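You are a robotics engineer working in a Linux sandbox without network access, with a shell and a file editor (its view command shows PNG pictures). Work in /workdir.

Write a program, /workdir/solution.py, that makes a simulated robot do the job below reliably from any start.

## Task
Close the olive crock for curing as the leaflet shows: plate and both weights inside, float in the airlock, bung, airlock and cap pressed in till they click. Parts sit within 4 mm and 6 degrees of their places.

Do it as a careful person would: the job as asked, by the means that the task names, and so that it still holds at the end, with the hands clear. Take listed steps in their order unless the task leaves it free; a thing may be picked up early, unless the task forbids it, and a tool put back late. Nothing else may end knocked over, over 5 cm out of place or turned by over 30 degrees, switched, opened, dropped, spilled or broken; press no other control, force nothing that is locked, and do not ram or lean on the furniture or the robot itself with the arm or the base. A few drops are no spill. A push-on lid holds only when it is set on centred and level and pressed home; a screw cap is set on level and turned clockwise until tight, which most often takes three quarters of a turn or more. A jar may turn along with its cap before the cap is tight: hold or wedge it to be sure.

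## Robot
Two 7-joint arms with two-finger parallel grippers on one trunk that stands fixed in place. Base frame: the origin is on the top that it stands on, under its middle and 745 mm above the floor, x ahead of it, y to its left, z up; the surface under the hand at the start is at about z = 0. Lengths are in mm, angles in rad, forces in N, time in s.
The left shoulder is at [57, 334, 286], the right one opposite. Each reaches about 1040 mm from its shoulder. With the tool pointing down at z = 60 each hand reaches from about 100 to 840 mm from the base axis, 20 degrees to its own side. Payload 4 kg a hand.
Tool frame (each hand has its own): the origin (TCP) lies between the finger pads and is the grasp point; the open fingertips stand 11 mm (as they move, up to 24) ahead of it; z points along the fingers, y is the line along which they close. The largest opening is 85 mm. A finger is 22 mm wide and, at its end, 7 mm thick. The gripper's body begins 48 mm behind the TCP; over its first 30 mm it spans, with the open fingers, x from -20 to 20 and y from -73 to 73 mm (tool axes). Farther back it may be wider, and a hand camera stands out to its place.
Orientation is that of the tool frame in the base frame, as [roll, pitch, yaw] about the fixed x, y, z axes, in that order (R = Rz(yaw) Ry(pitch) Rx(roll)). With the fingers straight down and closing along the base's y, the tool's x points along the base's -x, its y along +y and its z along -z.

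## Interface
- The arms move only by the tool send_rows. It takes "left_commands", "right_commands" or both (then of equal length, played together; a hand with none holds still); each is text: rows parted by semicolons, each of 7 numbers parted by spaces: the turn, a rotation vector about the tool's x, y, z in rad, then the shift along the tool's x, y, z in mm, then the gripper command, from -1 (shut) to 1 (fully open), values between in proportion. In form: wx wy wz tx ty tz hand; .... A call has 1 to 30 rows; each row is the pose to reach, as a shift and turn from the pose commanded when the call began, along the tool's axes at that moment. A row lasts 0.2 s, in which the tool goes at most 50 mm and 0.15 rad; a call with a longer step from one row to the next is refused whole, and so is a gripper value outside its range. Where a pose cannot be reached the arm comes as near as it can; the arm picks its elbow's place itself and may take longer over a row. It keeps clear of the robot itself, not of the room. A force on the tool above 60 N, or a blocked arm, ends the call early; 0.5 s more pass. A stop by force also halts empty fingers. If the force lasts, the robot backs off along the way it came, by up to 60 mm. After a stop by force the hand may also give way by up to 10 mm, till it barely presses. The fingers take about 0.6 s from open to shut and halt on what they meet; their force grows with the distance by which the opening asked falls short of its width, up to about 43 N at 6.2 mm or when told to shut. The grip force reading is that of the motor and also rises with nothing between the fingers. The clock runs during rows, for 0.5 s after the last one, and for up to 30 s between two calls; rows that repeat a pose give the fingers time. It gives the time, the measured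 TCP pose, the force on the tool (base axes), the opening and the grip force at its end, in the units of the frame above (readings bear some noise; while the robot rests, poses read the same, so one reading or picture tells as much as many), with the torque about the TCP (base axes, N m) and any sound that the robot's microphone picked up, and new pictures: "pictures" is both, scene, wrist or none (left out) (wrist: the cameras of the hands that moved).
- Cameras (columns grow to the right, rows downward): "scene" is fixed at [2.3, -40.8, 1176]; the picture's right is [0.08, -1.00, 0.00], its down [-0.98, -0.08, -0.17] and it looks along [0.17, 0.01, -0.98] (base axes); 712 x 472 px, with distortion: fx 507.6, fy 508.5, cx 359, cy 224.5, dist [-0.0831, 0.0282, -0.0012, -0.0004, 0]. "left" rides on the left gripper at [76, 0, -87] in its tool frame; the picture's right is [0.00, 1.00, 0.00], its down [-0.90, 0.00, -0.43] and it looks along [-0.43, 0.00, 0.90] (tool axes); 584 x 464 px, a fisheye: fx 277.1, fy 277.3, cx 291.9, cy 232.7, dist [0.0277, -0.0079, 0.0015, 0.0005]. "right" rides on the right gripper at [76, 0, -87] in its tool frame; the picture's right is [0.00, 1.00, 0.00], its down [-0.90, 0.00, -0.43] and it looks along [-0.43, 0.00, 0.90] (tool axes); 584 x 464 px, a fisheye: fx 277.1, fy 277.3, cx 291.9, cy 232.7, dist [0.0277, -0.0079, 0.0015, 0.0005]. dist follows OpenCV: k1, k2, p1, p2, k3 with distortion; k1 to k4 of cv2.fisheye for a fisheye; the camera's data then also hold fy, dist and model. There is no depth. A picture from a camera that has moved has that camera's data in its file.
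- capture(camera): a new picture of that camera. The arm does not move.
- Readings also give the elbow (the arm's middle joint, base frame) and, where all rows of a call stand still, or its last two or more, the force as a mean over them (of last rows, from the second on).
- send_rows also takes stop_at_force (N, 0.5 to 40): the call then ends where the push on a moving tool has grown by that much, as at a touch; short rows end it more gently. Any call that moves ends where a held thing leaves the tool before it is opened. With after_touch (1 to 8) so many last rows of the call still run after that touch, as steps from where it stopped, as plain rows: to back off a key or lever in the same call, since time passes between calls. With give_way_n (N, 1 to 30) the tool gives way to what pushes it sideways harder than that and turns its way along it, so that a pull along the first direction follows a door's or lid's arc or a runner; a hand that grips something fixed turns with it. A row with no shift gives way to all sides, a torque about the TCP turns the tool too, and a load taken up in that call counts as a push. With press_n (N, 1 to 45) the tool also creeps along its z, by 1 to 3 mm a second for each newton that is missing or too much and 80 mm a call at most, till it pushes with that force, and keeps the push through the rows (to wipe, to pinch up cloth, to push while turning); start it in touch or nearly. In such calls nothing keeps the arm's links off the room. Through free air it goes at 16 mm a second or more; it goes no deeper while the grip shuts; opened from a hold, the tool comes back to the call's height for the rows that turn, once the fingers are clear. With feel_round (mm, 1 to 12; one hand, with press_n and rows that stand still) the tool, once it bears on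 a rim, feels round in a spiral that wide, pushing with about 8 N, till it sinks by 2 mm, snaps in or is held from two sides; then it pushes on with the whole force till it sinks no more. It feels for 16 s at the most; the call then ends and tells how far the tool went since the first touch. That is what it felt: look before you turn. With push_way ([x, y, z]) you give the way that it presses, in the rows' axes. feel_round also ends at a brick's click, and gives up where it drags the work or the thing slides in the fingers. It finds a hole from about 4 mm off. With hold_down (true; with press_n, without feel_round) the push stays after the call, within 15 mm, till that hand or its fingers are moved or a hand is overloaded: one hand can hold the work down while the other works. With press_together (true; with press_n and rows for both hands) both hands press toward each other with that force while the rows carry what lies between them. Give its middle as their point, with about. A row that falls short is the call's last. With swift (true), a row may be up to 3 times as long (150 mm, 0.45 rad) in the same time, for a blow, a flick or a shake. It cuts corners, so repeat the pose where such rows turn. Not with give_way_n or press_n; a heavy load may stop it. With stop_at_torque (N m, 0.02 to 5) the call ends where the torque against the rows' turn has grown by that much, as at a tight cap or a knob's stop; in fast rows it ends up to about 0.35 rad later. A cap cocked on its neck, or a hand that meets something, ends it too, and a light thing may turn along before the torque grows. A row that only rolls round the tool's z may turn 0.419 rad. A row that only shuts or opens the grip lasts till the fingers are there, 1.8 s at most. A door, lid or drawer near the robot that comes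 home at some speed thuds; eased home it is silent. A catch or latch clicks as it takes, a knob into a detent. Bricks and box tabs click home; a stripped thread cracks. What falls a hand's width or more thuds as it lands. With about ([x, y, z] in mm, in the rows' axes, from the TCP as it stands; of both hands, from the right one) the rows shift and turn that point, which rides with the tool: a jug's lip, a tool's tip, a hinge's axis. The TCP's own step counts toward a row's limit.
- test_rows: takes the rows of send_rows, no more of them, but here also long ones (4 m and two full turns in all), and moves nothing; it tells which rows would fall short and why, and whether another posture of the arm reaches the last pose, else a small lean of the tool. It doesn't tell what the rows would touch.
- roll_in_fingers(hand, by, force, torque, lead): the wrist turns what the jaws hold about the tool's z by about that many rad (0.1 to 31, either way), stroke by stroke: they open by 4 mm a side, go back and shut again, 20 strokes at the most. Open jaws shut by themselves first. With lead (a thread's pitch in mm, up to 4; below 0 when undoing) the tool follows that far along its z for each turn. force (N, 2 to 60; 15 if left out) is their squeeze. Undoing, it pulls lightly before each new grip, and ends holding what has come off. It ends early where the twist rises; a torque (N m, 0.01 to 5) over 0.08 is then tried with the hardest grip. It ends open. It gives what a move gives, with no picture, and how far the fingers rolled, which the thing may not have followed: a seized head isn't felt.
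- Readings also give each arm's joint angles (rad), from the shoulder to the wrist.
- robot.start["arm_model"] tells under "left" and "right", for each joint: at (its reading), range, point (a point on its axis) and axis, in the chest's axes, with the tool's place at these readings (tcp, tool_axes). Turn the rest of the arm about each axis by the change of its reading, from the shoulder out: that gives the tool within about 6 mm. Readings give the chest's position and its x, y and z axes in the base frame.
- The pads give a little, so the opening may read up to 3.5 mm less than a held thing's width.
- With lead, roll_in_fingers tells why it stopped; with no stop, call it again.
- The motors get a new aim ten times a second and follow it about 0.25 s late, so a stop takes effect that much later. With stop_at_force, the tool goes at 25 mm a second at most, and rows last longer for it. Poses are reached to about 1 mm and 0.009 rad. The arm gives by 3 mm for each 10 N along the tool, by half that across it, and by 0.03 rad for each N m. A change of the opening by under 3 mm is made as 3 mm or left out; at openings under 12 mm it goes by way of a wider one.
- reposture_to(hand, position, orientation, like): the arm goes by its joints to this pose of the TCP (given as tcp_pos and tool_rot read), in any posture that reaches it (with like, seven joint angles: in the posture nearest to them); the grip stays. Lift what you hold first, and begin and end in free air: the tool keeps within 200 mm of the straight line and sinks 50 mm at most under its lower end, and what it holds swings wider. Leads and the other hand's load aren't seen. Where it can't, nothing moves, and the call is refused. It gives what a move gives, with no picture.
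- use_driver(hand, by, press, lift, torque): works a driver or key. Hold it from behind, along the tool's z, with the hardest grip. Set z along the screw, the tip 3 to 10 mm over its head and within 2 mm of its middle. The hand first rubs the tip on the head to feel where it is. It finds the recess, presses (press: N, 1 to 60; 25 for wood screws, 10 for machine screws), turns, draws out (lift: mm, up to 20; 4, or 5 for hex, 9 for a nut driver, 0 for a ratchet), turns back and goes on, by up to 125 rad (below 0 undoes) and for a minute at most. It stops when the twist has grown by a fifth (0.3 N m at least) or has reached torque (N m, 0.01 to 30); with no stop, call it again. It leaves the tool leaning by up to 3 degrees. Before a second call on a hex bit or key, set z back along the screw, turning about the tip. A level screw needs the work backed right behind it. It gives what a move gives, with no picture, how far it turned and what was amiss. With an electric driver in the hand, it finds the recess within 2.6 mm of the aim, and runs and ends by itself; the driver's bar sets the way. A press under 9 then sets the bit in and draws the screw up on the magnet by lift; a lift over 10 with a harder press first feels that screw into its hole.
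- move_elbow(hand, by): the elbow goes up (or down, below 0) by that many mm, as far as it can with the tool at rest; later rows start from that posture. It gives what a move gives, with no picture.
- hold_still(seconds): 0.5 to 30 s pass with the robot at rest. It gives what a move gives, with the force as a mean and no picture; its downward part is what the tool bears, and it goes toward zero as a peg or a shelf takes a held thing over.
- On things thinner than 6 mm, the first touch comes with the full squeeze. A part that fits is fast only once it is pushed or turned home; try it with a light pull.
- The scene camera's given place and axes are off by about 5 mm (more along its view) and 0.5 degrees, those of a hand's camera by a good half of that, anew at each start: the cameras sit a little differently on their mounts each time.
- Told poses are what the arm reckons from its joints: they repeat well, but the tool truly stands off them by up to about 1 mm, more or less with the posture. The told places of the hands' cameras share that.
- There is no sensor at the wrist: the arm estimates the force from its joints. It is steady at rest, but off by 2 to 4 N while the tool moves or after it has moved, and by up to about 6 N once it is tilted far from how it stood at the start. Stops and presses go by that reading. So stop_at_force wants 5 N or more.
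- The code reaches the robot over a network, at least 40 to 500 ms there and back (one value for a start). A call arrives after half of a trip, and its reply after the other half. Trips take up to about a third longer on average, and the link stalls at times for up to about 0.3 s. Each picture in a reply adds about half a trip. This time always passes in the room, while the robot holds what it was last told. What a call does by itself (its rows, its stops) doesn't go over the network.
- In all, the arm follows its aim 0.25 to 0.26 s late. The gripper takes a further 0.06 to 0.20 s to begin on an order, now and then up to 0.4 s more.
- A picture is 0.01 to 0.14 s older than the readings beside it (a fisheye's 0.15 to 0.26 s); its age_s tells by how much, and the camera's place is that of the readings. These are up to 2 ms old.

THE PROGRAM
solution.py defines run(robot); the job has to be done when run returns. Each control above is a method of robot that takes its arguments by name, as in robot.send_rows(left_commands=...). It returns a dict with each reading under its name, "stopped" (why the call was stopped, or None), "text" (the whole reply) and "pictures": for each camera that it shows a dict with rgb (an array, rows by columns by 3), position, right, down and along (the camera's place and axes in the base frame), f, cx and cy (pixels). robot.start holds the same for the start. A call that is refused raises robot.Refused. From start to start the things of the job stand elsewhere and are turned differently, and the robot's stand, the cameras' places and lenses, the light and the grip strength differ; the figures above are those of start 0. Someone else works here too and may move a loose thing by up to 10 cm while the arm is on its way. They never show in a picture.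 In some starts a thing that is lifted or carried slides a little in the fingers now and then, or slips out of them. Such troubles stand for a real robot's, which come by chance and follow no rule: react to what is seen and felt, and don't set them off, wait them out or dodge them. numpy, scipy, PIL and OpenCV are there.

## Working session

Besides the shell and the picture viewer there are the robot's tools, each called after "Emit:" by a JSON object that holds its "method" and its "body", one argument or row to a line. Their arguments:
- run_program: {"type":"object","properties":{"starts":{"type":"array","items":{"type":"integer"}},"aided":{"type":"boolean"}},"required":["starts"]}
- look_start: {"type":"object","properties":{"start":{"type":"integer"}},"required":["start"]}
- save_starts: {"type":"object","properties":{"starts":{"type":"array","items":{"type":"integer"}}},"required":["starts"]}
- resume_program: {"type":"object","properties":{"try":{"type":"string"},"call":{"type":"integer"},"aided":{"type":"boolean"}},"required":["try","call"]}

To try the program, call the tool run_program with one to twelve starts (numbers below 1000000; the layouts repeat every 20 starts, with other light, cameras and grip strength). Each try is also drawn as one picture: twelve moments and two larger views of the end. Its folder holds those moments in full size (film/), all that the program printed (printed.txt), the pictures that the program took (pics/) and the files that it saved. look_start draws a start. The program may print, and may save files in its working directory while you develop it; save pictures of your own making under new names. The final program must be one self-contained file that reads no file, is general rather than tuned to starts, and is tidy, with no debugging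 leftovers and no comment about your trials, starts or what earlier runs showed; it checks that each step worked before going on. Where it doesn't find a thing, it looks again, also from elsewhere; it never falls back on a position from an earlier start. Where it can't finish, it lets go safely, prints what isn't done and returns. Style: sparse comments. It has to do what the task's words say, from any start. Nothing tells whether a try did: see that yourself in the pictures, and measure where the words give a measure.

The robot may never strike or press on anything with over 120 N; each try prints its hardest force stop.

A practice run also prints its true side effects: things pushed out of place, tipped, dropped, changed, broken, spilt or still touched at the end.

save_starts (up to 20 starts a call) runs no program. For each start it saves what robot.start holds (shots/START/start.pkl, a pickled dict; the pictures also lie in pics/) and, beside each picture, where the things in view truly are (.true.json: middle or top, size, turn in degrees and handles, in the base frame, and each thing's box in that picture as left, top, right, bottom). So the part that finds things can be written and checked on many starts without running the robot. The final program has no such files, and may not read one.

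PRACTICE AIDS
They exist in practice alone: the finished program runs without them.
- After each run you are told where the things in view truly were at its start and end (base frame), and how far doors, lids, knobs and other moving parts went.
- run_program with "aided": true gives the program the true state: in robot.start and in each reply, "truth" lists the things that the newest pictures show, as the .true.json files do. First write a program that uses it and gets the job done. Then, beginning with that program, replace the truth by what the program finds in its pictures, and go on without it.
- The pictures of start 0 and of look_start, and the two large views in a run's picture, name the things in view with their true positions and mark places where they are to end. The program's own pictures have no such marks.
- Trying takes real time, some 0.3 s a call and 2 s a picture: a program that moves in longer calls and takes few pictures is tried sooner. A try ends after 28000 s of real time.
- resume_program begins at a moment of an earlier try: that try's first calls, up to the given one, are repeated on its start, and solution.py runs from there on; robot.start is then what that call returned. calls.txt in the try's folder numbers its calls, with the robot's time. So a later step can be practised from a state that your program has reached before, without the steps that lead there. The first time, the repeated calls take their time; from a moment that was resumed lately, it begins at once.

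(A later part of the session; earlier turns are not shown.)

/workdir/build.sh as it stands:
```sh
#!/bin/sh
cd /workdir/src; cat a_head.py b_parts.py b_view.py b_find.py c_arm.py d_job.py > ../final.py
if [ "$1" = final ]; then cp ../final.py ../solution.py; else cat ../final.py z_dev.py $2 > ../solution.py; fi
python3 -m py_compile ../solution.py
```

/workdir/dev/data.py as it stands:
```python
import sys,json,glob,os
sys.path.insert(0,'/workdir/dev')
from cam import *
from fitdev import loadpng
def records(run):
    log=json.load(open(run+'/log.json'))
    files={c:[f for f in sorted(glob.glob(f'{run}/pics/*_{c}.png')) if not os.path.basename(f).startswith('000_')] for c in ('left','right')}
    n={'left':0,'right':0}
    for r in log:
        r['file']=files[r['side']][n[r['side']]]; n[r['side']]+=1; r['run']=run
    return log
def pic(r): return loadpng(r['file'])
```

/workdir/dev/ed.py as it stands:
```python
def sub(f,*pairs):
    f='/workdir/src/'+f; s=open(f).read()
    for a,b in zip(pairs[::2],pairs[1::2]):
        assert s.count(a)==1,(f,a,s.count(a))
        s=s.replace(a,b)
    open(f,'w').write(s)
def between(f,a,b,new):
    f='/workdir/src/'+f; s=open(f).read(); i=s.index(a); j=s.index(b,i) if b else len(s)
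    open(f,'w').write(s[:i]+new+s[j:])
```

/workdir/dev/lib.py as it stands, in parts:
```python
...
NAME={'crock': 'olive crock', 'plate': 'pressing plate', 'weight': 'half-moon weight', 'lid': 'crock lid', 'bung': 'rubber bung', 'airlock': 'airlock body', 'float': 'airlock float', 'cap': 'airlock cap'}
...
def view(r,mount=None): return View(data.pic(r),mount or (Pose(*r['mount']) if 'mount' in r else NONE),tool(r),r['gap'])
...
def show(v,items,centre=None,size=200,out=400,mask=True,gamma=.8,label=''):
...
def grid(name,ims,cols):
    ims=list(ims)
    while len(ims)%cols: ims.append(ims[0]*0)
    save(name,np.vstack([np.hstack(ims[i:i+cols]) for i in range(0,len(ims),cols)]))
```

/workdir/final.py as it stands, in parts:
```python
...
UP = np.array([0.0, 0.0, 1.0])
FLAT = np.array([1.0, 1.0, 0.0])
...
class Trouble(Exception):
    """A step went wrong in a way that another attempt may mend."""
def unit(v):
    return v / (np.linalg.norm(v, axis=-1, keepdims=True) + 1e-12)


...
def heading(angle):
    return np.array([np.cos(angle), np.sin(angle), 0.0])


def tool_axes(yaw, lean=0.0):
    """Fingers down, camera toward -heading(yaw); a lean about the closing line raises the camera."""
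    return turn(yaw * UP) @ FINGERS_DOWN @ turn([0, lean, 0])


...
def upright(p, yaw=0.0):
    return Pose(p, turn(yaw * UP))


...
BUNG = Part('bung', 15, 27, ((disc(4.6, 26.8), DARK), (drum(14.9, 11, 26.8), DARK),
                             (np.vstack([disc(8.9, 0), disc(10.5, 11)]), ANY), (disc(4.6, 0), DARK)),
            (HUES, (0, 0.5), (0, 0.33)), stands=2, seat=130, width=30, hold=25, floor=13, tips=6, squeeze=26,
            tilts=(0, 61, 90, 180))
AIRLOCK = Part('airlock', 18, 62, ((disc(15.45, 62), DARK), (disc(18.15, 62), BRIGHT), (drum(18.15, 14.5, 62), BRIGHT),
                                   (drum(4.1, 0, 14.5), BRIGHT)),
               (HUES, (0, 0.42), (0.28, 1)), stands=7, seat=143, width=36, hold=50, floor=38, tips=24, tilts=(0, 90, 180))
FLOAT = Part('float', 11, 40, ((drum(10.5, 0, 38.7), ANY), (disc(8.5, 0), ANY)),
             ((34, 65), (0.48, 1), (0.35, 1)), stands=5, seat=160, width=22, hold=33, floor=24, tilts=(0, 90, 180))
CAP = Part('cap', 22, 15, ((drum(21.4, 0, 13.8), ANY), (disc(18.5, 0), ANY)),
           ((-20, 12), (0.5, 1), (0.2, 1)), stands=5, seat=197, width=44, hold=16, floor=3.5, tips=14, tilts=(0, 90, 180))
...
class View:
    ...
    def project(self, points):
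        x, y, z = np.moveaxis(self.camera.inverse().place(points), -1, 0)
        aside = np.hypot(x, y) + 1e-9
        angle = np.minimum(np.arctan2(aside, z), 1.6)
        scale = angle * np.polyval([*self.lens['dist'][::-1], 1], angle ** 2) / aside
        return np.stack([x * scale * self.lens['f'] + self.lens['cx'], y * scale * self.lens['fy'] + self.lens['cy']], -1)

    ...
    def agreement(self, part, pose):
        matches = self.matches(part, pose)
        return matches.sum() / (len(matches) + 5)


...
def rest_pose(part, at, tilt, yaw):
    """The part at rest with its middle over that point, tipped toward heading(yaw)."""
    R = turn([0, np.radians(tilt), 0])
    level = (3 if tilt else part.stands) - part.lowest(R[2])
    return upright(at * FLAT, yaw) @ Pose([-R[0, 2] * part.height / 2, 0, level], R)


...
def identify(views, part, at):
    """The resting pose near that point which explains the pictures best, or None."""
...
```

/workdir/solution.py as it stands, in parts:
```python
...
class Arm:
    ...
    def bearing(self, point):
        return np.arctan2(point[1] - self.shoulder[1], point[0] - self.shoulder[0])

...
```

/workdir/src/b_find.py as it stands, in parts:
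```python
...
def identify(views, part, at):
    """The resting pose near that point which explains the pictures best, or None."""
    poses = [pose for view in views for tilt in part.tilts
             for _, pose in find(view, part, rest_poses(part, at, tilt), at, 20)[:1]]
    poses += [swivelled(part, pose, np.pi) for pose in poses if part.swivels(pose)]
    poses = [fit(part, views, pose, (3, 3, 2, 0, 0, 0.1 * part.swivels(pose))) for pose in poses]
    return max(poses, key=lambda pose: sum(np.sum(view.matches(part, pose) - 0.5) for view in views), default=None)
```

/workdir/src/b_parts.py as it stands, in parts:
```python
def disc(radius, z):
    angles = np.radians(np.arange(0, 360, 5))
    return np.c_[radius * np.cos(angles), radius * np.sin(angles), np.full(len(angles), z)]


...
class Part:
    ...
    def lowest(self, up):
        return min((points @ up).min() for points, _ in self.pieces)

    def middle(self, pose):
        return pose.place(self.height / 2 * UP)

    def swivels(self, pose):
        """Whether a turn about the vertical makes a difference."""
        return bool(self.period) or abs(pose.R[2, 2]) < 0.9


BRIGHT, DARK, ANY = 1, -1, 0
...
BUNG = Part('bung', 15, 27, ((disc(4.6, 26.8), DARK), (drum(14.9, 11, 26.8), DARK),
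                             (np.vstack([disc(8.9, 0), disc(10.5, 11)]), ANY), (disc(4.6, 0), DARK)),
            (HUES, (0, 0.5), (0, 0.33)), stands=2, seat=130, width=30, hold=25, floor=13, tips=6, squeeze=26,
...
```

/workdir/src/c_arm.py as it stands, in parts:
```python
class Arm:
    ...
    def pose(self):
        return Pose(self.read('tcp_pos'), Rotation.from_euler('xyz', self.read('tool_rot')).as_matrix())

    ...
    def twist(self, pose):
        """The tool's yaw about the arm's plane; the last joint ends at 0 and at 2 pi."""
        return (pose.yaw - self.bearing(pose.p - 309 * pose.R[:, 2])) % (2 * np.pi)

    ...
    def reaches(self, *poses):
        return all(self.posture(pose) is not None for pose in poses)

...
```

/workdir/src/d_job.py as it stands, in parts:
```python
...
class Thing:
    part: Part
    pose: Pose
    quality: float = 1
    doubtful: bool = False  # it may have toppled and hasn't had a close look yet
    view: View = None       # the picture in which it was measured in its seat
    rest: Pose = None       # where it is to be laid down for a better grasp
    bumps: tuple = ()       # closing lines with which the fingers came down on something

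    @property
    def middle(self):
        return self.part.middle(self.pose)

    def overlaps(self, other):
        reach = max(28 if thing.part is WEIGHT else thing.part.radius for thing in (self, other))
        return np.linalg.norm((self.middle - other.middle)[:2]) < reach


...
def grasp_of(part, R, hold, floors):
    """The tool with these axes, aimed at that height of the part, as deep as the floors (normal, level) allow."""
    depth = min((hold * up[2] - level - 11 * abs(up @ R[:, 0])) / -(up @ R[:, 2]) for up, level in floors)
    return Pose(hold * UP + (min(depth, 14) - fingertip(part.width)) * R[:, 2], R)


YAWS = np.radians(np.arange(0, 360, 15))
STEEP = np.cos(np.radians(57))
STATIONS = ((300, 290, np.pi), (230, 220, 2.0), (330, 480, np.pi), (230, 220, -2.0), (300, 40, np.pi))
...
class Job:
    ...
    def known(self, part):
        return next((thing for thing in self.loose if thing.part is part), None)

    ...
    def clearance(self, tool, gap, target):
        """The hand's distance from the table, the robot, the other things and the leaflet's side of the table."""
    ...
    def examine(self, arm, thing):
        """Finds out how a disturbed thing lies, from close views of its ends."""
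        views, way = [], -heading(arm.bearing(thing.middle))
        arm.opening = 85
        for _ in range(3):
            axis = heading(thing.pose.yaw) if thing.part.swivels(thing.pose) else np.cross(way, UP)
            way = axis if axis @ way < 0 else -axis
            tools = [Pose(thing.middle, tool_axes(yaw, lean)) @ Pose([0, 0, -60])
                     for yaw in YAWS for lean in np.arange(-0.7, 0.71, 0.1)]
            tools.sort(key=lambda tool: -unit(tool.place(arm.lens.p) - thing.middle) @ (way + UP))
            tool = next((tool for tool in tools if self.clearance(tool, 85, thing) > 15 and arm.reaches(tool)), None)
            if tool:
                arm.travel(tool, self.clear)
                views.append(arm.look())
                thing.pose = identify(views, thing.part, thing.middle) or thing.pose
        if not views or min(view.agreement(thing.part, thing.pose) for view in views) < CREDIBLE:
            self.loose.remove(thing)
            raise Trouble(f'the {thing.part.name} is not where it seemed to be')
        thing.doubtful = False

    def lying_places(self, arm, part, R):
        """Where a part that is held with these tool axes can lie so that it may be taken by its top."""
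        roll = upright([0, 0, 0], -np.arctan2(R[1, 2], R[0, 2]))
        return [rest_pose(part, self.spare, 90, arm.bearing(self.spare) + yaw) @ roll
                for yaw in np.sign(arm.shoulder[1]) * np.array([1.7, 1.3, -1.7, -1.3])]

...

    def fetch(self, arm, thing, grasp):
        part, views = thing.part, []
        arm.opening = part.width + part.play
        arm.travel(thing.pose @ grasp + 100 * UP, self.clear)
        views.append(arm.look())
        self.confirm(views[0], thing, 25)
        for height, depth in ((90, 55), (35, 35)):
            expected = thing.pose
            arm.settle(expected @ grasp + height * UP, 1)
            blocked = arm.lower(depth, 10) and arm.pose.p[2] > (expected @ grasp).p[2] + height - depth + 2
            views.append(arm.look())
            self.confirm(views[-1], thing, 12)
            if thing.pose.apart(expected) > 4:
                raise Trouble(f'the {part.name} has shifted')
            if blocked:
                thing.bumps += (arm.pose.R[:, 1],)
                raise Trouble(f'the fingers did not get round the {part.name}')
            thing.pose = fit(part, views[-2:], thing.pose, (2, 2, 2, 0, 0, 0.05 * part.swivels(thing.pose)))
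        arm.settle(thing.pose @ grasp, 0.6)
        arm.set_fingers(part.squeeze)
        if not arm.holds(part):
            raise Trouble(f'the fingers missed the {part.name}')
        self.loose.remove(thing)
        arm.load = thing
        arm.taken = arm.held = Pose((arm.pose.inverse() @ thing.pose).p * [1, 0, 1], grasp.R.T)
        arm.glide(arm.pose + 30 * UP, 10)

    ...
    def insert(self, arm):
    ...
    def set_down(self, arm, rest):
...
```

```bash
cd /workdir; python3 - <<'E'
import sys; sys.path.insert(0,'dev')
from ed import *
between('d_job.py','    def lying_places(','    def fetch(','''    def grasps(self, arm, thing, laying=False):
        """The tool's poses in the part's frame that are within reach, the most upright and free first.
        They suit the way to its seat or, with laying, putting it down on its side."""
        part, up, options = thing.part, thing.pose.R[2], []
        below = lambda up: (up, part.lowest(up) + 2.5)
        along = 0 if part.period else np.arctan2(up[1], up[0])
        for yaw in (along, along + np.pi) if part.swivels(thing.pose) else YAWS:
            for lean in np.radians(np.arange(-180, 180, 4)):
                R = tool_axes(yaw, lean)
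                later = -unit(R[:, 2] * FLAT) if laying else UP
                tilt = np.arccos(np.clip(min(-up @ R[:, 2], -later @ R[:, 2]), -1, 1))
                if tilt > STEEP:
                    continue
                grasp = (grasp_of(part, R, part.waist, [below(up), below(later)]) if laying else
                         grasp_of(part, R, part.hold, [below(up), (UP, part.floor)]))
                tool = thing.pose @ grasp
                room = self.clearance(tool, part.width + part.play, thing)
                if room > 2 or up[2] > 0.9:
                    cost = 10 * tilt + 0.6 * max(0, 20 - room) + 0.3 * abs(abs(arm.twist(tool) - np.pi) - 1.4)
                    cost += 0.02 * max(0, tool.place(arm.lens.p)[0] - 440)
                    options.append((cost + sum(5 * (line @ tool.R[:, 1]) ** 2 for line in thing.bumps), grasp))
        return (grasp for _, grasp in sorted(options, key=lambda option: option[0])
                if arm.reaches(thing.pose @ grasp, thing.pose @ grasp + 100 * UP))

    def admits(self, arm, part, goal, grasp):
        tool = goal @ grasp
        return self.clearance(tool, part.width + part.play, Thing(part, goal)) > 5 and arm.reaches(tool, tool + 60 * UP)

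    def plan(self, arm, thing, seats):
        """Chooses a grasp. Where none lets a toppled part go to its seat, it gets a place to be laid down first."""
        part, thing.rest = thing.part, None
        direct = lambda thing: next((grasp for grasp in self.grasps(arm, thing)
                                     if any(self.admits(arm, part, seat, grasp) for seat in seats)), None)
        grasp = direct(thing)
        if grasp:
            return grasp
        places = [rest_pose(part, self.spare + shift * heading(yaw), 90, yaw) for shift in (0, -35, 35) for yaw in YAWS]
        places = [(place, direct(Thing(part, place))) for place in places if 90 in part.tilts]
        places = sorted(((place, grasp) for place, grasp in places if grasp),
                        key=lambda item: -self.clearance(item[0] @ item[1], part.width + part.play, Thing(part, item[0])))
        for grasp in self.grasps(arm, thing, True):
            for place, _ in places:
                thing.rest = place @ upright([0, 0, 0], -np.arctan2(grasp.R[1, 2], grasp.R[0, 2]))
                if self.admits(arm, part, thing.rest, grasp):
                    return grasp
        raise Trouble(f'the {part.name} is out of reach')

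''')
sub('d_job.py','STEEP = np.cos(np.radians(57))','STEEP = np.radians(57)')
sub('b_parts.py','''    def middle(self, pose):''','''    @property
    def waist(self):
        return self.height + self.floor - self.hold - 2.5

    def middle(self, pose):''')
E
./build.sh; time python3 dev/plantest.py 1 120
```

```text
bung [ 151. -308.] t61 y119: UNREACHABLE 1.1s
bung [  29. -176.] t90 y80: UNREACHABLE 1.0s
airlock [ 485. -507.] t90 y273: UNREACHABLE 1.0s
float [ 355. -380.] t180 y295: UNREACHABLE 1.7s
cap [ 495. -400.] t90 y278: UNREACHABLE 0.8s
('airlock', 0) {'ok0': 7}
('airlock', 90) {'ok0': 2, 'fail': 1, 'ok1': 1}
('airlock', 180) {'ok1': 9}
('bung', 0) {'ok0': 11}
('bung', 61) {'fail': 1, 'ok0': 13, 'ok1': 4}
('bung', 90) {'ok1': 9, 'ok0': 7, 'fail': 1}
('bung', 180) {'ok1': 17}
('cap', 0) {'ok0': 6}
('cap', 90) {'ok0': 4, 'ok1': 2, 'fail': 1}
('cap', 180) {'ok1': 4}
('float', 0) {'ok0': 8}
('float', 90) {'ok0': 4, 'ok1': 1}
('float', 180) {'ok1': 6, 'fail': 1}
real	1m7.825s
user	1m7.791s
sys	0m0.128s
```

```bash
cd /workdir; cat > dev/idtest.py <<'E'
from lib import *
import time
ims=[]
for run,part,idx in (('017_start43',FLOAT,range(18,23)),('017_start43',AIRLOCK,range(27,32)),('017_start43',BUNG,range(36,41)),('017_start45',FLOAT,range(18,23)),('017_start45',AIRLOCK,range(27,32)),('017_start45',BUNG,range(36,41)),('016_start46',BUNG,(38,39)),('015_start20',BUNG,(38,39)),('017_start43',CAP,range(9,14))):
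    rs=data.records('/workdir/runs/'+run); rs=[rs[i] for i in idx]
    t=[t for r in rs for t in r['truth'] if t['name']==NAME[part.name]][-1]
    vs=[view(r) for r in rs]; t0=time.time()
    for sel in ([0],[1],[1,3] if len(vs)>3 else [0,1],list(range(len(vs)))[-3:]):
        p=identify([vs[i] for i in sel],part,np.array(t['centre'])+[5,5,0])
        print(run,part.name,sel,'true tilt',t['tilt'],'yaw',t['yaw'],t['centre'],'->',p and (round(np.degrees(p.tilt)),round(np.degrees(p.yaw))%360,(part.middle(p)-t['centre']).round(1),[round(float(vs[i].agreement(part,p)),2) for i in sel]),f'{time.time()-t0:.1f}')
    if p: ims+=[show(v,[(part,p)],size=110,out=240,label=f'{run[-2:]} {part.name}') for v in (vs*3)[:5]]
grid('/workdir/view/id.png',ims,5)
E
cd dev; python3 idtest.py; ls ../view | tail -3
```

```text
017_start43 float [0] true tilt 89 yaw -168.0 [259.0, -286.0, 15.0] -> (90, 100, array([ 0.1, -1.2,  2.6]), [0.86]) 0.2
017_start43 float [1] true tilt 89 yaw -168.0 [259.0, -286.0, 15.0] -> (90, 100, array([-0.1, -1.2,  3.6]), [0.91]) 0.5
017_start43 float [1, 3] true tilt 89 yaw -168.0 [259.0, -286.0, 15.0] -> (90, 100, array([-0.2, -0.6,  1.5]), [0.9, 0.88]) 1.0
017_start43 float [2, 3, 4] true tilt 89 yaw -168.0 [259.0, -286.0, 15.0] -> (90, 280, array([-0.1, -1.2,  1.2]), [0.8, 0.83, 0.83]) 2.0
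017_start43 airlock [0] true tilt 90 yaw 180.0 [382.0, -259.0, 23.0] -> (90, 270, array([-0.8, -0.8, -2.8]), [0.68]) 0.3
017_start43 airlock [1] true tilt 90 yaw 180.0 [382.0, -259.0, 23.0] -> (90, 90, array([ -1.1, -14.4,  -0.9]), [0.75]) 0.7
017_start43 airlock [1, 3] true tilt 90 yaw 180.0 [382.0, -259.0, 23.0] -> (90, 270, array([-1. , -0.4,  0.4]), [0.68, 0.74]) 1.7
017_start43 airlock [2, 3, 4] true tilt 90 yaw 180.0 [382.0, -259.0, 23.0] -> (90, 270, array([-1.2, -0.8,  0.1]), [0.83, 0.69, 0.62]) 3.3
017_start43 bung [0] true tilt 180 yaw -166.0 [153.0, -125.0, 14.0] -> (0, 0, array([ 0.5, -0.1, -6.7]), [0.85]) 0.4
017_start43 bung [1] true tilt 180 yaw -166.0 [153.0, -125.0, 14.0] -> (180, 0, array([-0.6,  0.2,  0.1]), [0.69]) 0.9
017_start43 bung [1, 3] true tilt 180 yaw -166.0 [153.0, -125.0, 14.0] -> (180, 0, array([ 0. , -0.1,  2.5]), [0.64, 0.73]) 2.0
017_start43 bung [2, 3, 4] true tilt 180 yaw -166.0 [153.0, -125.0, 14.0] -> (0, 0, array([ 0. , -0.2, -9.5]), [0.77, 0.78, 0.71]) 3.8
017_start45 float [0] true tilt 89 yaw -172.0 [261.0, -287.0, 15.0] -> (90, 96, array([-1.5,  0. ,  1.7]), [0.91]) 0.2
017_start45 float [1] true tilt 89 yaw -172.0 [261.0, -287.0, 15.0] -> (90, 96, array([-1.3,  0. ,  2. ]), [0.9]) 0.5
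017_start45 float [1, 3] true tilt 89 yaw -172.0 [261.0, -287.0, 15.0] -> (90, 276, array([-1.2, -0.6,  0.7]), [0.94, 0.85]) 1.0
017_start45 float [2, 3, 4] true tilt 89 yaw -172.0 [261.0, -287.0, 15.0] -> (90, 276, array([-1.2, -0.5,  1. ]), [0.85, 0.83, 0.89]) 2.0
017_start45 airlock [0] true tilt 90 yaw 178.0 [387.0, -268.0, 23.0] -> (90, 268, array([-0.8, -0.5, -2.8]), [0.68]) 0.3
017_start45 airlock [1] true tilt 90 yaw 178.0 [387.0, -268.0, 23.0] -> (90, 267, array([-0.8,  0.5, -1.8]), [0.7]) 0.7
017_start45 airlock [1, 3] true tilt 90 yaw 178.0 [387.0, -268.0, 23.0] -> (90, 267, array([-0.7, -0.1, -0.1]), [0.67, 0.71]) 1.6
017_start45 airlock [2, 3, 4] true tilt 90 yaw 178.0 [387.0, -268.0, 23.0] -> (90, 268, array([-1.2, -0.6,  0.1]), [0.8, 0.63, 0.55]) 3.0
017_start45 bung [0] true tilt 90 yaw 145.0 [200.0, -38.0, 15.0] -> (90, 234, array([ 0.3, -1.1,  0.5]), [0.93]) 0.4
017_start45 bung [1] true tilt 90 yaw 145.0 [200.0, -38.0, 15.0] -> (90, 234, array([-0.2, -0.8, -0.2]), [0.85]) 0.8
017_start45 bung [1, 3] true tilt 90 yaw 145.0 [200.0, -38.0, 15.0] -> (90, 234, array([ 0.2, -0.9,  0.6]), [0.85, 0.73]) 1.7
017_start45 bung [2, 3, 4] true tilt 90 yaw 145.0 [200.0, -38.0, 15.0] -> (90, 234, array([ 0.3, -1. ,  0.3]), [0.7, 0.72, 0.73]) 3.4
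016_start46 bung [0] true tilt 61 yaw -107.0 [88.0, -234.0, 14.0] -> (61, 52, array([ 0. , -1.9, -0.7]), [0.74]) 0.9
016_start46 bung [1] true tilt 61 yaw -107.0 [88.0, -234.0, 14.0] -> (61, 50, array([-0.3, -1.2, -0.5]), [0.87]) 1.4
016_start46 bung [0, 1] true tilt 61 yaw -107.0 [88.0, -234.0, 14.0] -> (61, 51, array([-0. , -1.1, -0.1]), [0.76, 0.87]) 3.0
016_start46 bung [0, 1] true tilt 61 yaw -107.0 [88.0, -234.0, 14.0] -> (61, 51, array([-0. , -1.1, -0.1]), [0.76, 0.87]) 4.6
015_start20 bung [0] true tilt 90 yaw -148.0 [137.0, -182.0, 15.0] -> (0, 0, array([ 2.5,  1.5, -0.6]), [0.64]) 0.3
015_start20 bung [1] true tilt 90 yaw -148.0 [137.0, -182.0, 15.0] -> (90, 122, array([-0.4, -1.5, -4. ]), [0.77]) 0.8
015_start20 bung [0, 1] true tilt 90 yaw -148.0 [137.0, -182.0, 15.0] -> (90, 123, array([ 0. , -0.3, -1.9]), [0.47, 0.73]) 1.7
015_start20 bung [0, 1] true tilt 90 yaw -148.0 [137.0, -182.0, 15.0] -> (90, 123, array([ 0. , -0.3, -1.9]), [0.47, 0.73]) 2.7
017_start43 cap [0] true tilt 0 yaw -92.0 [437.0, -107.0, 13.0] -> (0, 0, array([-0.7, -0.9,  0.5]), [0.94]) 0.2
017_start43 cap [1] true tilt 0 yaw -92.0 [437.0, -107.0, 13.0] -> (0, 0, array([-1.2, -0.2, -1.2]), [0.7]) 0.5
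017_start43 cap [1, 3] true tilt 0 yaw -92.0 [437.0, -107.0, 13.0] -> (0, 0, array([-1. , -0.7, -0.1]), [0.79, 0.76]) 1.1
017_start43 cap [2, 3, 4] true tilt 0 yaw -92.0 [437.0, -107.0, 13.0] -> (0, 0, array([-1. , -1.1, -0.3]), [0.87, 0.78, 0.94]) 2.1
parts.png
t.png
t2.png
```

```bash
cd /workdir; ls -t view | head -3; grep -n "def save" -A4 dev/cam.py; find / -name "id.png*" -newer dev/idtest.py 2>/dev/null
```

```text
a.png
m.png
m2.png
31:def save(n,im): cv2.imwrite('/workdir/view/'+n+'.png',np.ascontiguousarray(im[...,::-1]) if im.ndim==3 else im)
32-def ticks(im,res,step=10):
33-    im=im.copy()
34-    for k in range(-200,201,step):
35-        x=int(round((im.shape[1]-1)/2+k/res)); y=int(round((im.shape[0]-1)/2+k/res))
```

```bash
cd /workdir/dev; sed -i "s#grid('/workdir/view/id.png'#grid('id'#" idtest.py; python3 idtest.py >/dev/null; ls -t ../view | head -2
```

```text
id.png
a.png
```

View /workdir/view/id.png

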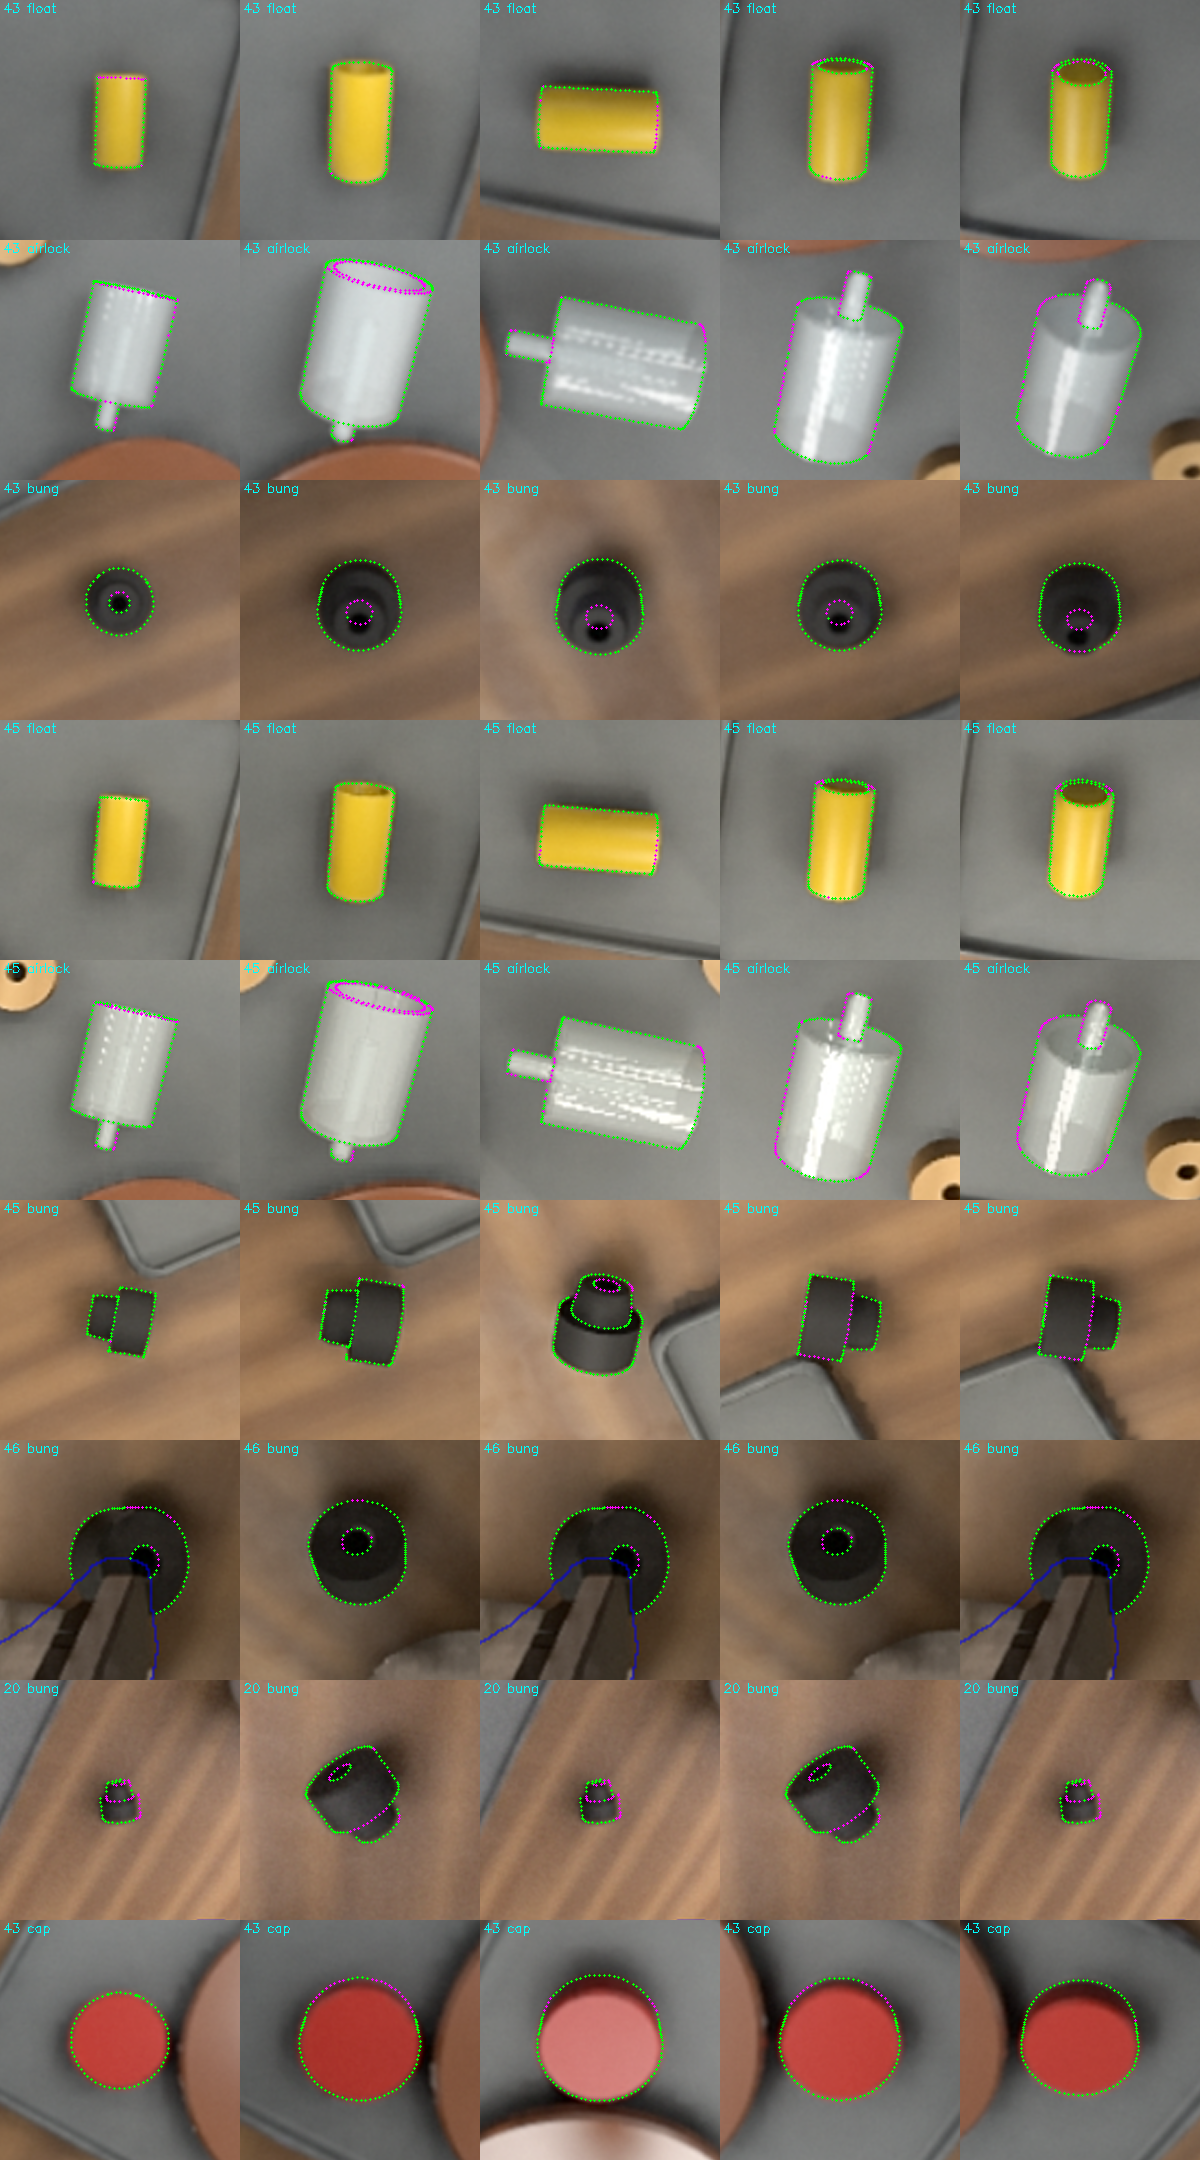

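```bash
cd /workdir/dev; cat > z.py <<'E'
from lib import *
ims=[]
for run,part,idx in (('017_start43',FLOAT,(19,21,22)),('017_start45',FLOAT,(19,21,22)),('017_start43',BUNG,(36,37,38)),('017_start43',BUNG,(39,40,33))):
    rs=data.records('/workdir/runs/'+run); rs=[rs[i] for i in idx]
    for r in rs:
        t=[t for t in r['truth'] if t['name']==NAME[part.name]][-1]; v=view(r)
        ims.append(show(v,[],centre=v.project(np.array(t['centre'])),size=80,out=400,gamma=.8 if part is FLOAT else .5,label=f"{run[-2:]} tilt {t['tilt']}"))
grid('a',ims,3)
E
python3 z.py
```

```text
(no output)
```

View /workdir/view/a.png

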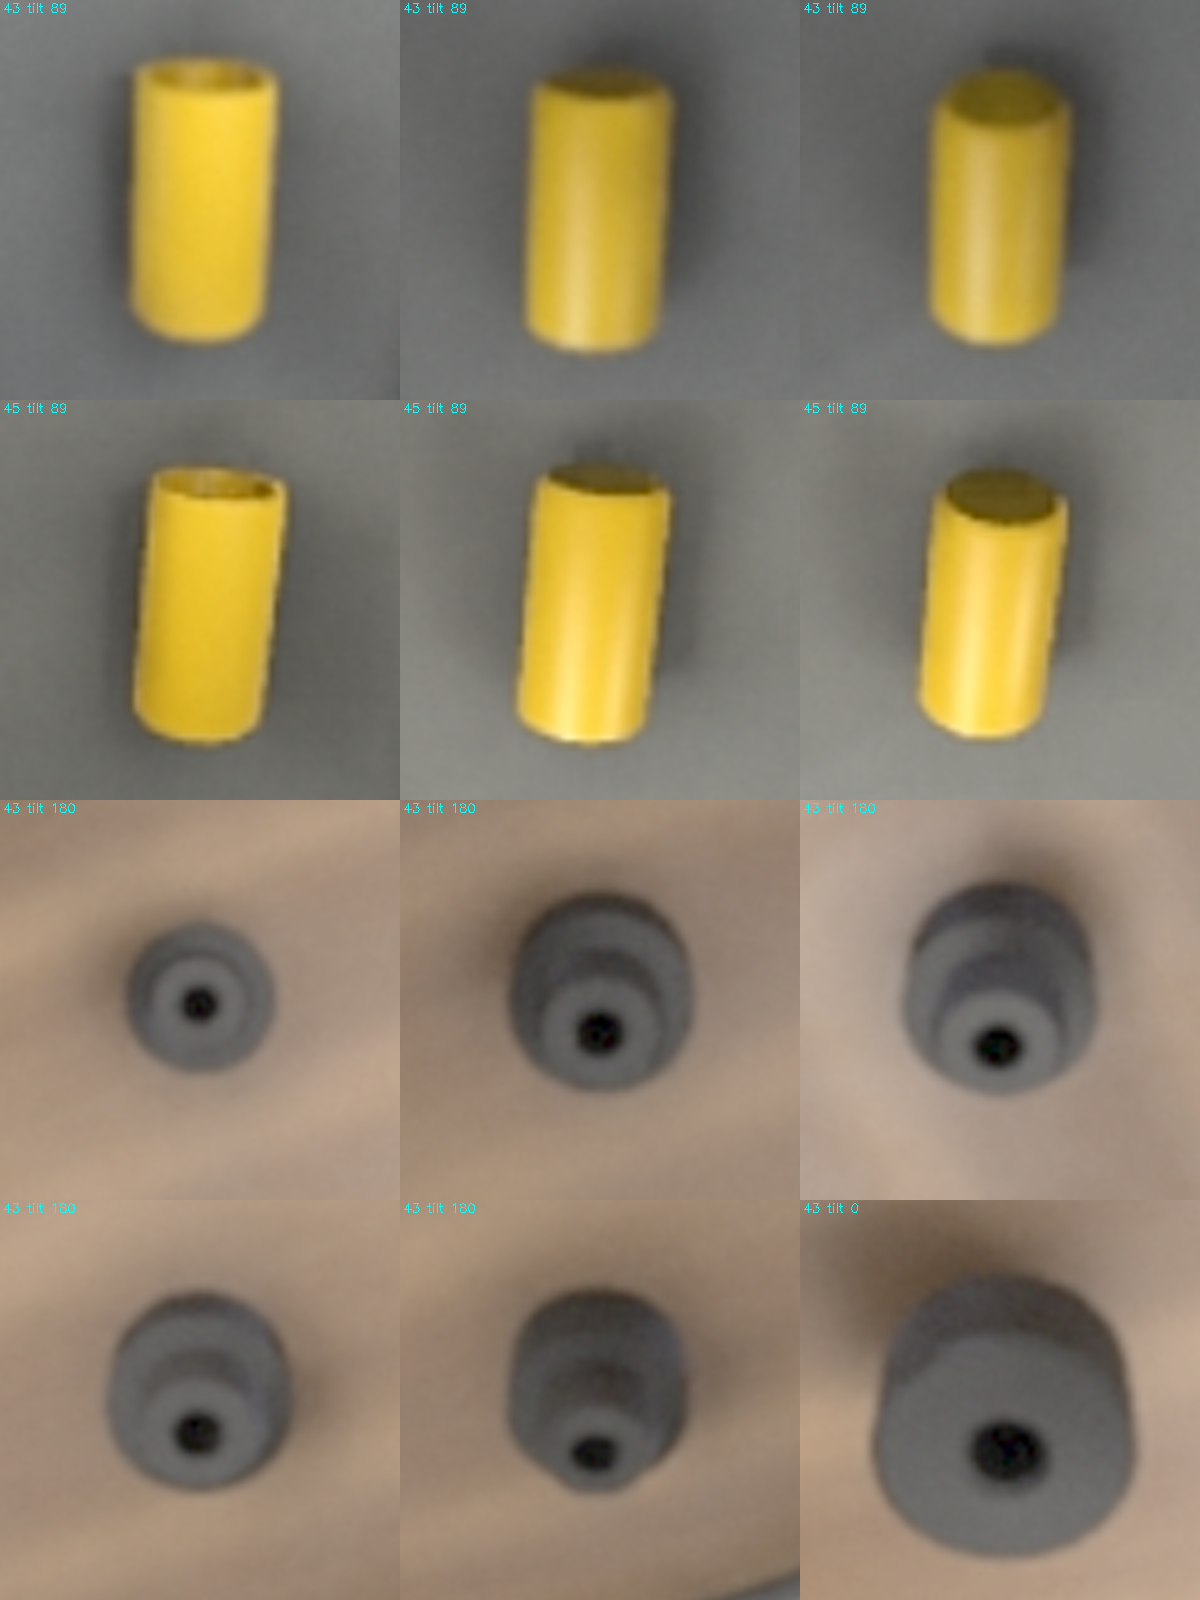

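```bash
cd /workdir; cat > src/x_tip.py <<'E'


_TIPS = [dict(bung=90, airlock=180, float=180, cap=180), dict(bung=180, airlock=90, float=90, cap=90)]
STEPS = STEPS[1:]
_place, _tipped = Job.place, set()


def _tip(self, arm, part, rng, tilt):
    for step in (90, 180)[:tilt // 90]:
        thing = self.known(part)
        below = lambda up: (up, part.lowest(up) + 2.5)
        if step == 90:
            grasps = list(self.grasps(arm, thing, True))
        else:
            up = thing.pose.R[2]
            grasps = [grasp_of(part, tool_axes(np.arctan2(up[1], up[0]) + y, np.radians(l)), part.waist, [below(up), below(-UP)])
                      for l in (135, -135, 140, -140, 130, -130) for y in (0, np.pi)]
            grasps = [g for g in grasps if (thing.pose @ g).R[2, 2] < -0.5 and self.admits(arm, part, thing.pose, g)]
        found = None
        for grasp in grasps:
            for _ in range(40):
                yaw = rng.uniform(0, 6.28) if step == tilt else arm.bearing(self.spare) + rng.choice([-1, 1]) * rng.uniform(1.4, 1.9)
                place = rest_pose(part, self.spare + rng.uniform(0, 35) * heading(rng.uniform(0, 7)), step, yaw) + 2 * UP
                if step == 90:
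                    place = place @ upright([0, 0, 0], -np.arctan2(grasp.R[1, 2], grasp.R[0, 2]))
                if self.admits(arm, part, place, grasp):
                    found = grasp, place
                    break
            if found:
                break
        if not found:
            print('HARNESS no way', part.name, step)
            break
        self.fetch(arm, thing, found[0])
        self.set_down(arm, found[1])
        print(f"{arm.reading['clock']:6.1f} HARNESS laid {part.name} {step}")
    thing = self.known(part)
    thing.pose, thing.doubtful = rest_pose(part, thing.middle + rng.uniform(-4, 4, 3), int(rng.choice(part.tilts)), thing.pose.yaw) if tilt == 180 else rest_pose(part, thing.middle, 90, np.arctan2(thing.pose.R[1, 2], thing.pose.R[0, 2]) + rng.choice([0, np.pi])), True


def _placing(self, arm, part, base):
    seed = int(abs(arm.robot.start['pictures']['scene']['position'][2]) * 1000 + abs(arm.robot.start['right_tcp_pos'][0]) * 10)
    if len(part.tilts) > 1 and part not in _tipped:
        _tipped.add(part)
        _tip(self, arm, part, np.random.default_rng(seed + len(_tipped)), _TIPS[_KIND][part.name])
    return _place(self, arm, part, base)


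Job.place = _placing
E
echo "_KIND = 0" > src/x_k0.py; echo "_KIND = 1" > src/x_k1.py
python3 - <<'E'
import sys; sys.path.insert(0,'/workdir/dev')
from ed import *
sub('b_parts.py','(disc(4.6, 0), DARK)','(disc(3.5, 0), DARK)')
sub('b_find.py','''    return max(poses, key''','''    poses = [pose for pose in poses if -3 < pose.p[2] + part.lowest(pose.R[2]) < 10]
    return max(poses, key''')
sub('d_job.py','axis = heading(thing.pose.yaw) if','axis = unit(thing.pose.R[:, 2] * FLAT) if')
E
sed -i 's/\$2 > /$2 $3 > /' build.sh; ./build.sh dev x_tip.py x_k0.py; cp solution.py /tmp/k0.py; grep -c . solution.py
```

```text
918
```

Emit:
{"method": "run_program", "body": {
  "starts": [47,48],
  "aided": true
}}

```text
start 47: the program ran to its end; ended at 252 s after 130 calls; force stops 0; side effects: none; picture: runs/018_start47/film.png
truly, at the start (base frame, mm): olive crock middle [406.0, -73.0, 58.0], turned 1.0 degrees; pressing plate middle [322.0, 353.0, 24.0], turned -64.0 degrees; half-moon weight middle [270.0, 213.0, 22.0], turned -94.0 degrees; half-moon weight middle [378.0, 205.0, 22.0], turned 86.0 degrees; crock lid middle [345.0, -353.0, 22.0], turned -90.0 degrees; airlock float middle [343.0, -503.0, 25.0], turned -90.0 degrees; rubber bung middle [233.0, -416.0, 19.0], turned 88.0 degrees; airlock body middle [440.0, -508.0, 38.0], turned -90.0 degrees; airlock cap middle [455.0, -420.0, 13.0], turned -90.0 degrees; olive crock leaflet middle [610.0, -41.0, 133.0], turned -90.0 degrees; airlock tray middle [355.0, -408.0, 11.0], turned -90.0 degrees
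truly, at the end (base frame, mm): olive crock middle [406.0, -73.0, 58.0], turned 1.0 degrees; pressing plate middle [322.0, 353.0, 24.0], turned -64.0 degrees; half-moon weight middle [270.0, 213.0, 22.0], turned -94.0 degrees; half-moon weight middle [378.0, 205.0, 22.0], turned 86.0 degrees; crock lid middle [345.0, -353.0, 22.0], turned -90.0 degrees; airlock float middle [343.0, -503.0, 25.0], turned -90.0 degrees; rubber bung middle [233.0, -416.0, 19.0], turned 88.0 degrees; airlock body middle [440.0, -508.0, 38.0], turned -90.0 degrees; airlock cap middle [455.0, -420.0, 13.0], turned -90.0 degrees; balcony door left sash middle [289.0, 541.0, 362.0], slid to -0.0 (shut 0.0, open 600.0); weights tray middle [337.0, 280.0, 6.0], turned -94.0 degrees; airlock tray middle [355.0, -408.0, 11.0], turned -90.0 degrees
truly, parts that move: balcony door left sash slides from 0 (shut) to 600 (open) mm: 0 at the start, 0 to 0 on the way, -0 at the end
measured one
the left arm was stopped: stopped in row 2 (left hand): the arm was blocked (hand on something outside); the commanded pose is now the measured one
the left arm was stopped: stopped in row 2 (left hand): the arm was blocked (hand on something outside); the commanded pose is now the measured one
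the left arm was stopped: stopped in row 2 (left hand): the arm was blocked (hand on something outside); the commanded pose is now the measured one
Not fitted: lid, bung, airlock, float, cap

start 48: the program ran to its end; ended at 728 s after 332 calls; force stops 0; side effects: none; picture: runs/018_start48/film.png
truly, at the start (base frame, mm): olive crock middle [396.0, 108.0, 58.0], turned -14.0 degrees; pressing plate middle [301.0, 551.0, 24.0], turned -56.0 degrees; half-moon weight middle [250.0, 362.0, 22.0], turned 155.0 degrees; half-moon weight middle [377.0, 412.0, 22.0], turned 94.0 degrees; crock lid middle [345.0, -153.0, 22.0], turned -90.0 degrees; airlock float middle [343.0, -303.0, 25.0], turned -90.0 degrees; rubber bung middle [133.0, -194.0, 14.0], turned -136.0 degrees; airlock body middle [440.0, -308.0, 38.0], turned -90.0 degrees; airlock cap middle [455.0, -220.0, 13.0], turned -90.0 degrees; olive crock leaflet middle [612.0, 134.0, 133.0], turned -90.0 degrees; airlock tray middle [355.0, -208.0, 11.0], turned -90.0 degrees; weights tray middle [326.0, 481.0, 6.0], turned -86.0 degrees
truly, at the end (base frame, mm): olive crock middle [396.0, 108.0, 58.0], turned -14.0 degrees; pressing plate middle [301.0, 551.0, 24.0], turned -56.0 degrees; half-moon weight middle [250.0, 362.0, 22.0], turned 155.0 degrees; half-moon weight middle [377.0, 412.0, 22.0], turned 94.0 degrees; crock lid middle [397.0, 108.0, 125.0], turned -67.0 degrees; airlock float middle [369.0, -143.0, 25.0], turned 102.0 degrees; rubber bung middle [397.0, 108.0, 144.0], turned 98.0 degrees; airlock body middle [397.0, 108.0, 174.0], turned -146.0 degrees; airlock cap middle [455.0, -220.0, 13.0], turned -90.0 degrees; balcony door left sash middle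 [289.0, 741.0, 362.0], slid to 0.0 (shut 0.0, open 600.0); weights tray middle [326.0, 481.0, 6.0], turned -86.0 degrees; airlock tray middle [355.0, -208.0, 11.0], turned -90.0 degrees
truly, parts that move: balcony door left sash slides from 0 (shut) to 600 (open) mm: 0 at the start, 0 to 0 on the way, 0 at the end
the airlock had to be laid down for a better grasp
the float is out of reach
the float is out of reach
the float is out of reach
the float is out of reach
the float is out of reach
the float is out of reach
the float is out of reach
the float is out of reach
Not fitted: float, cap
```

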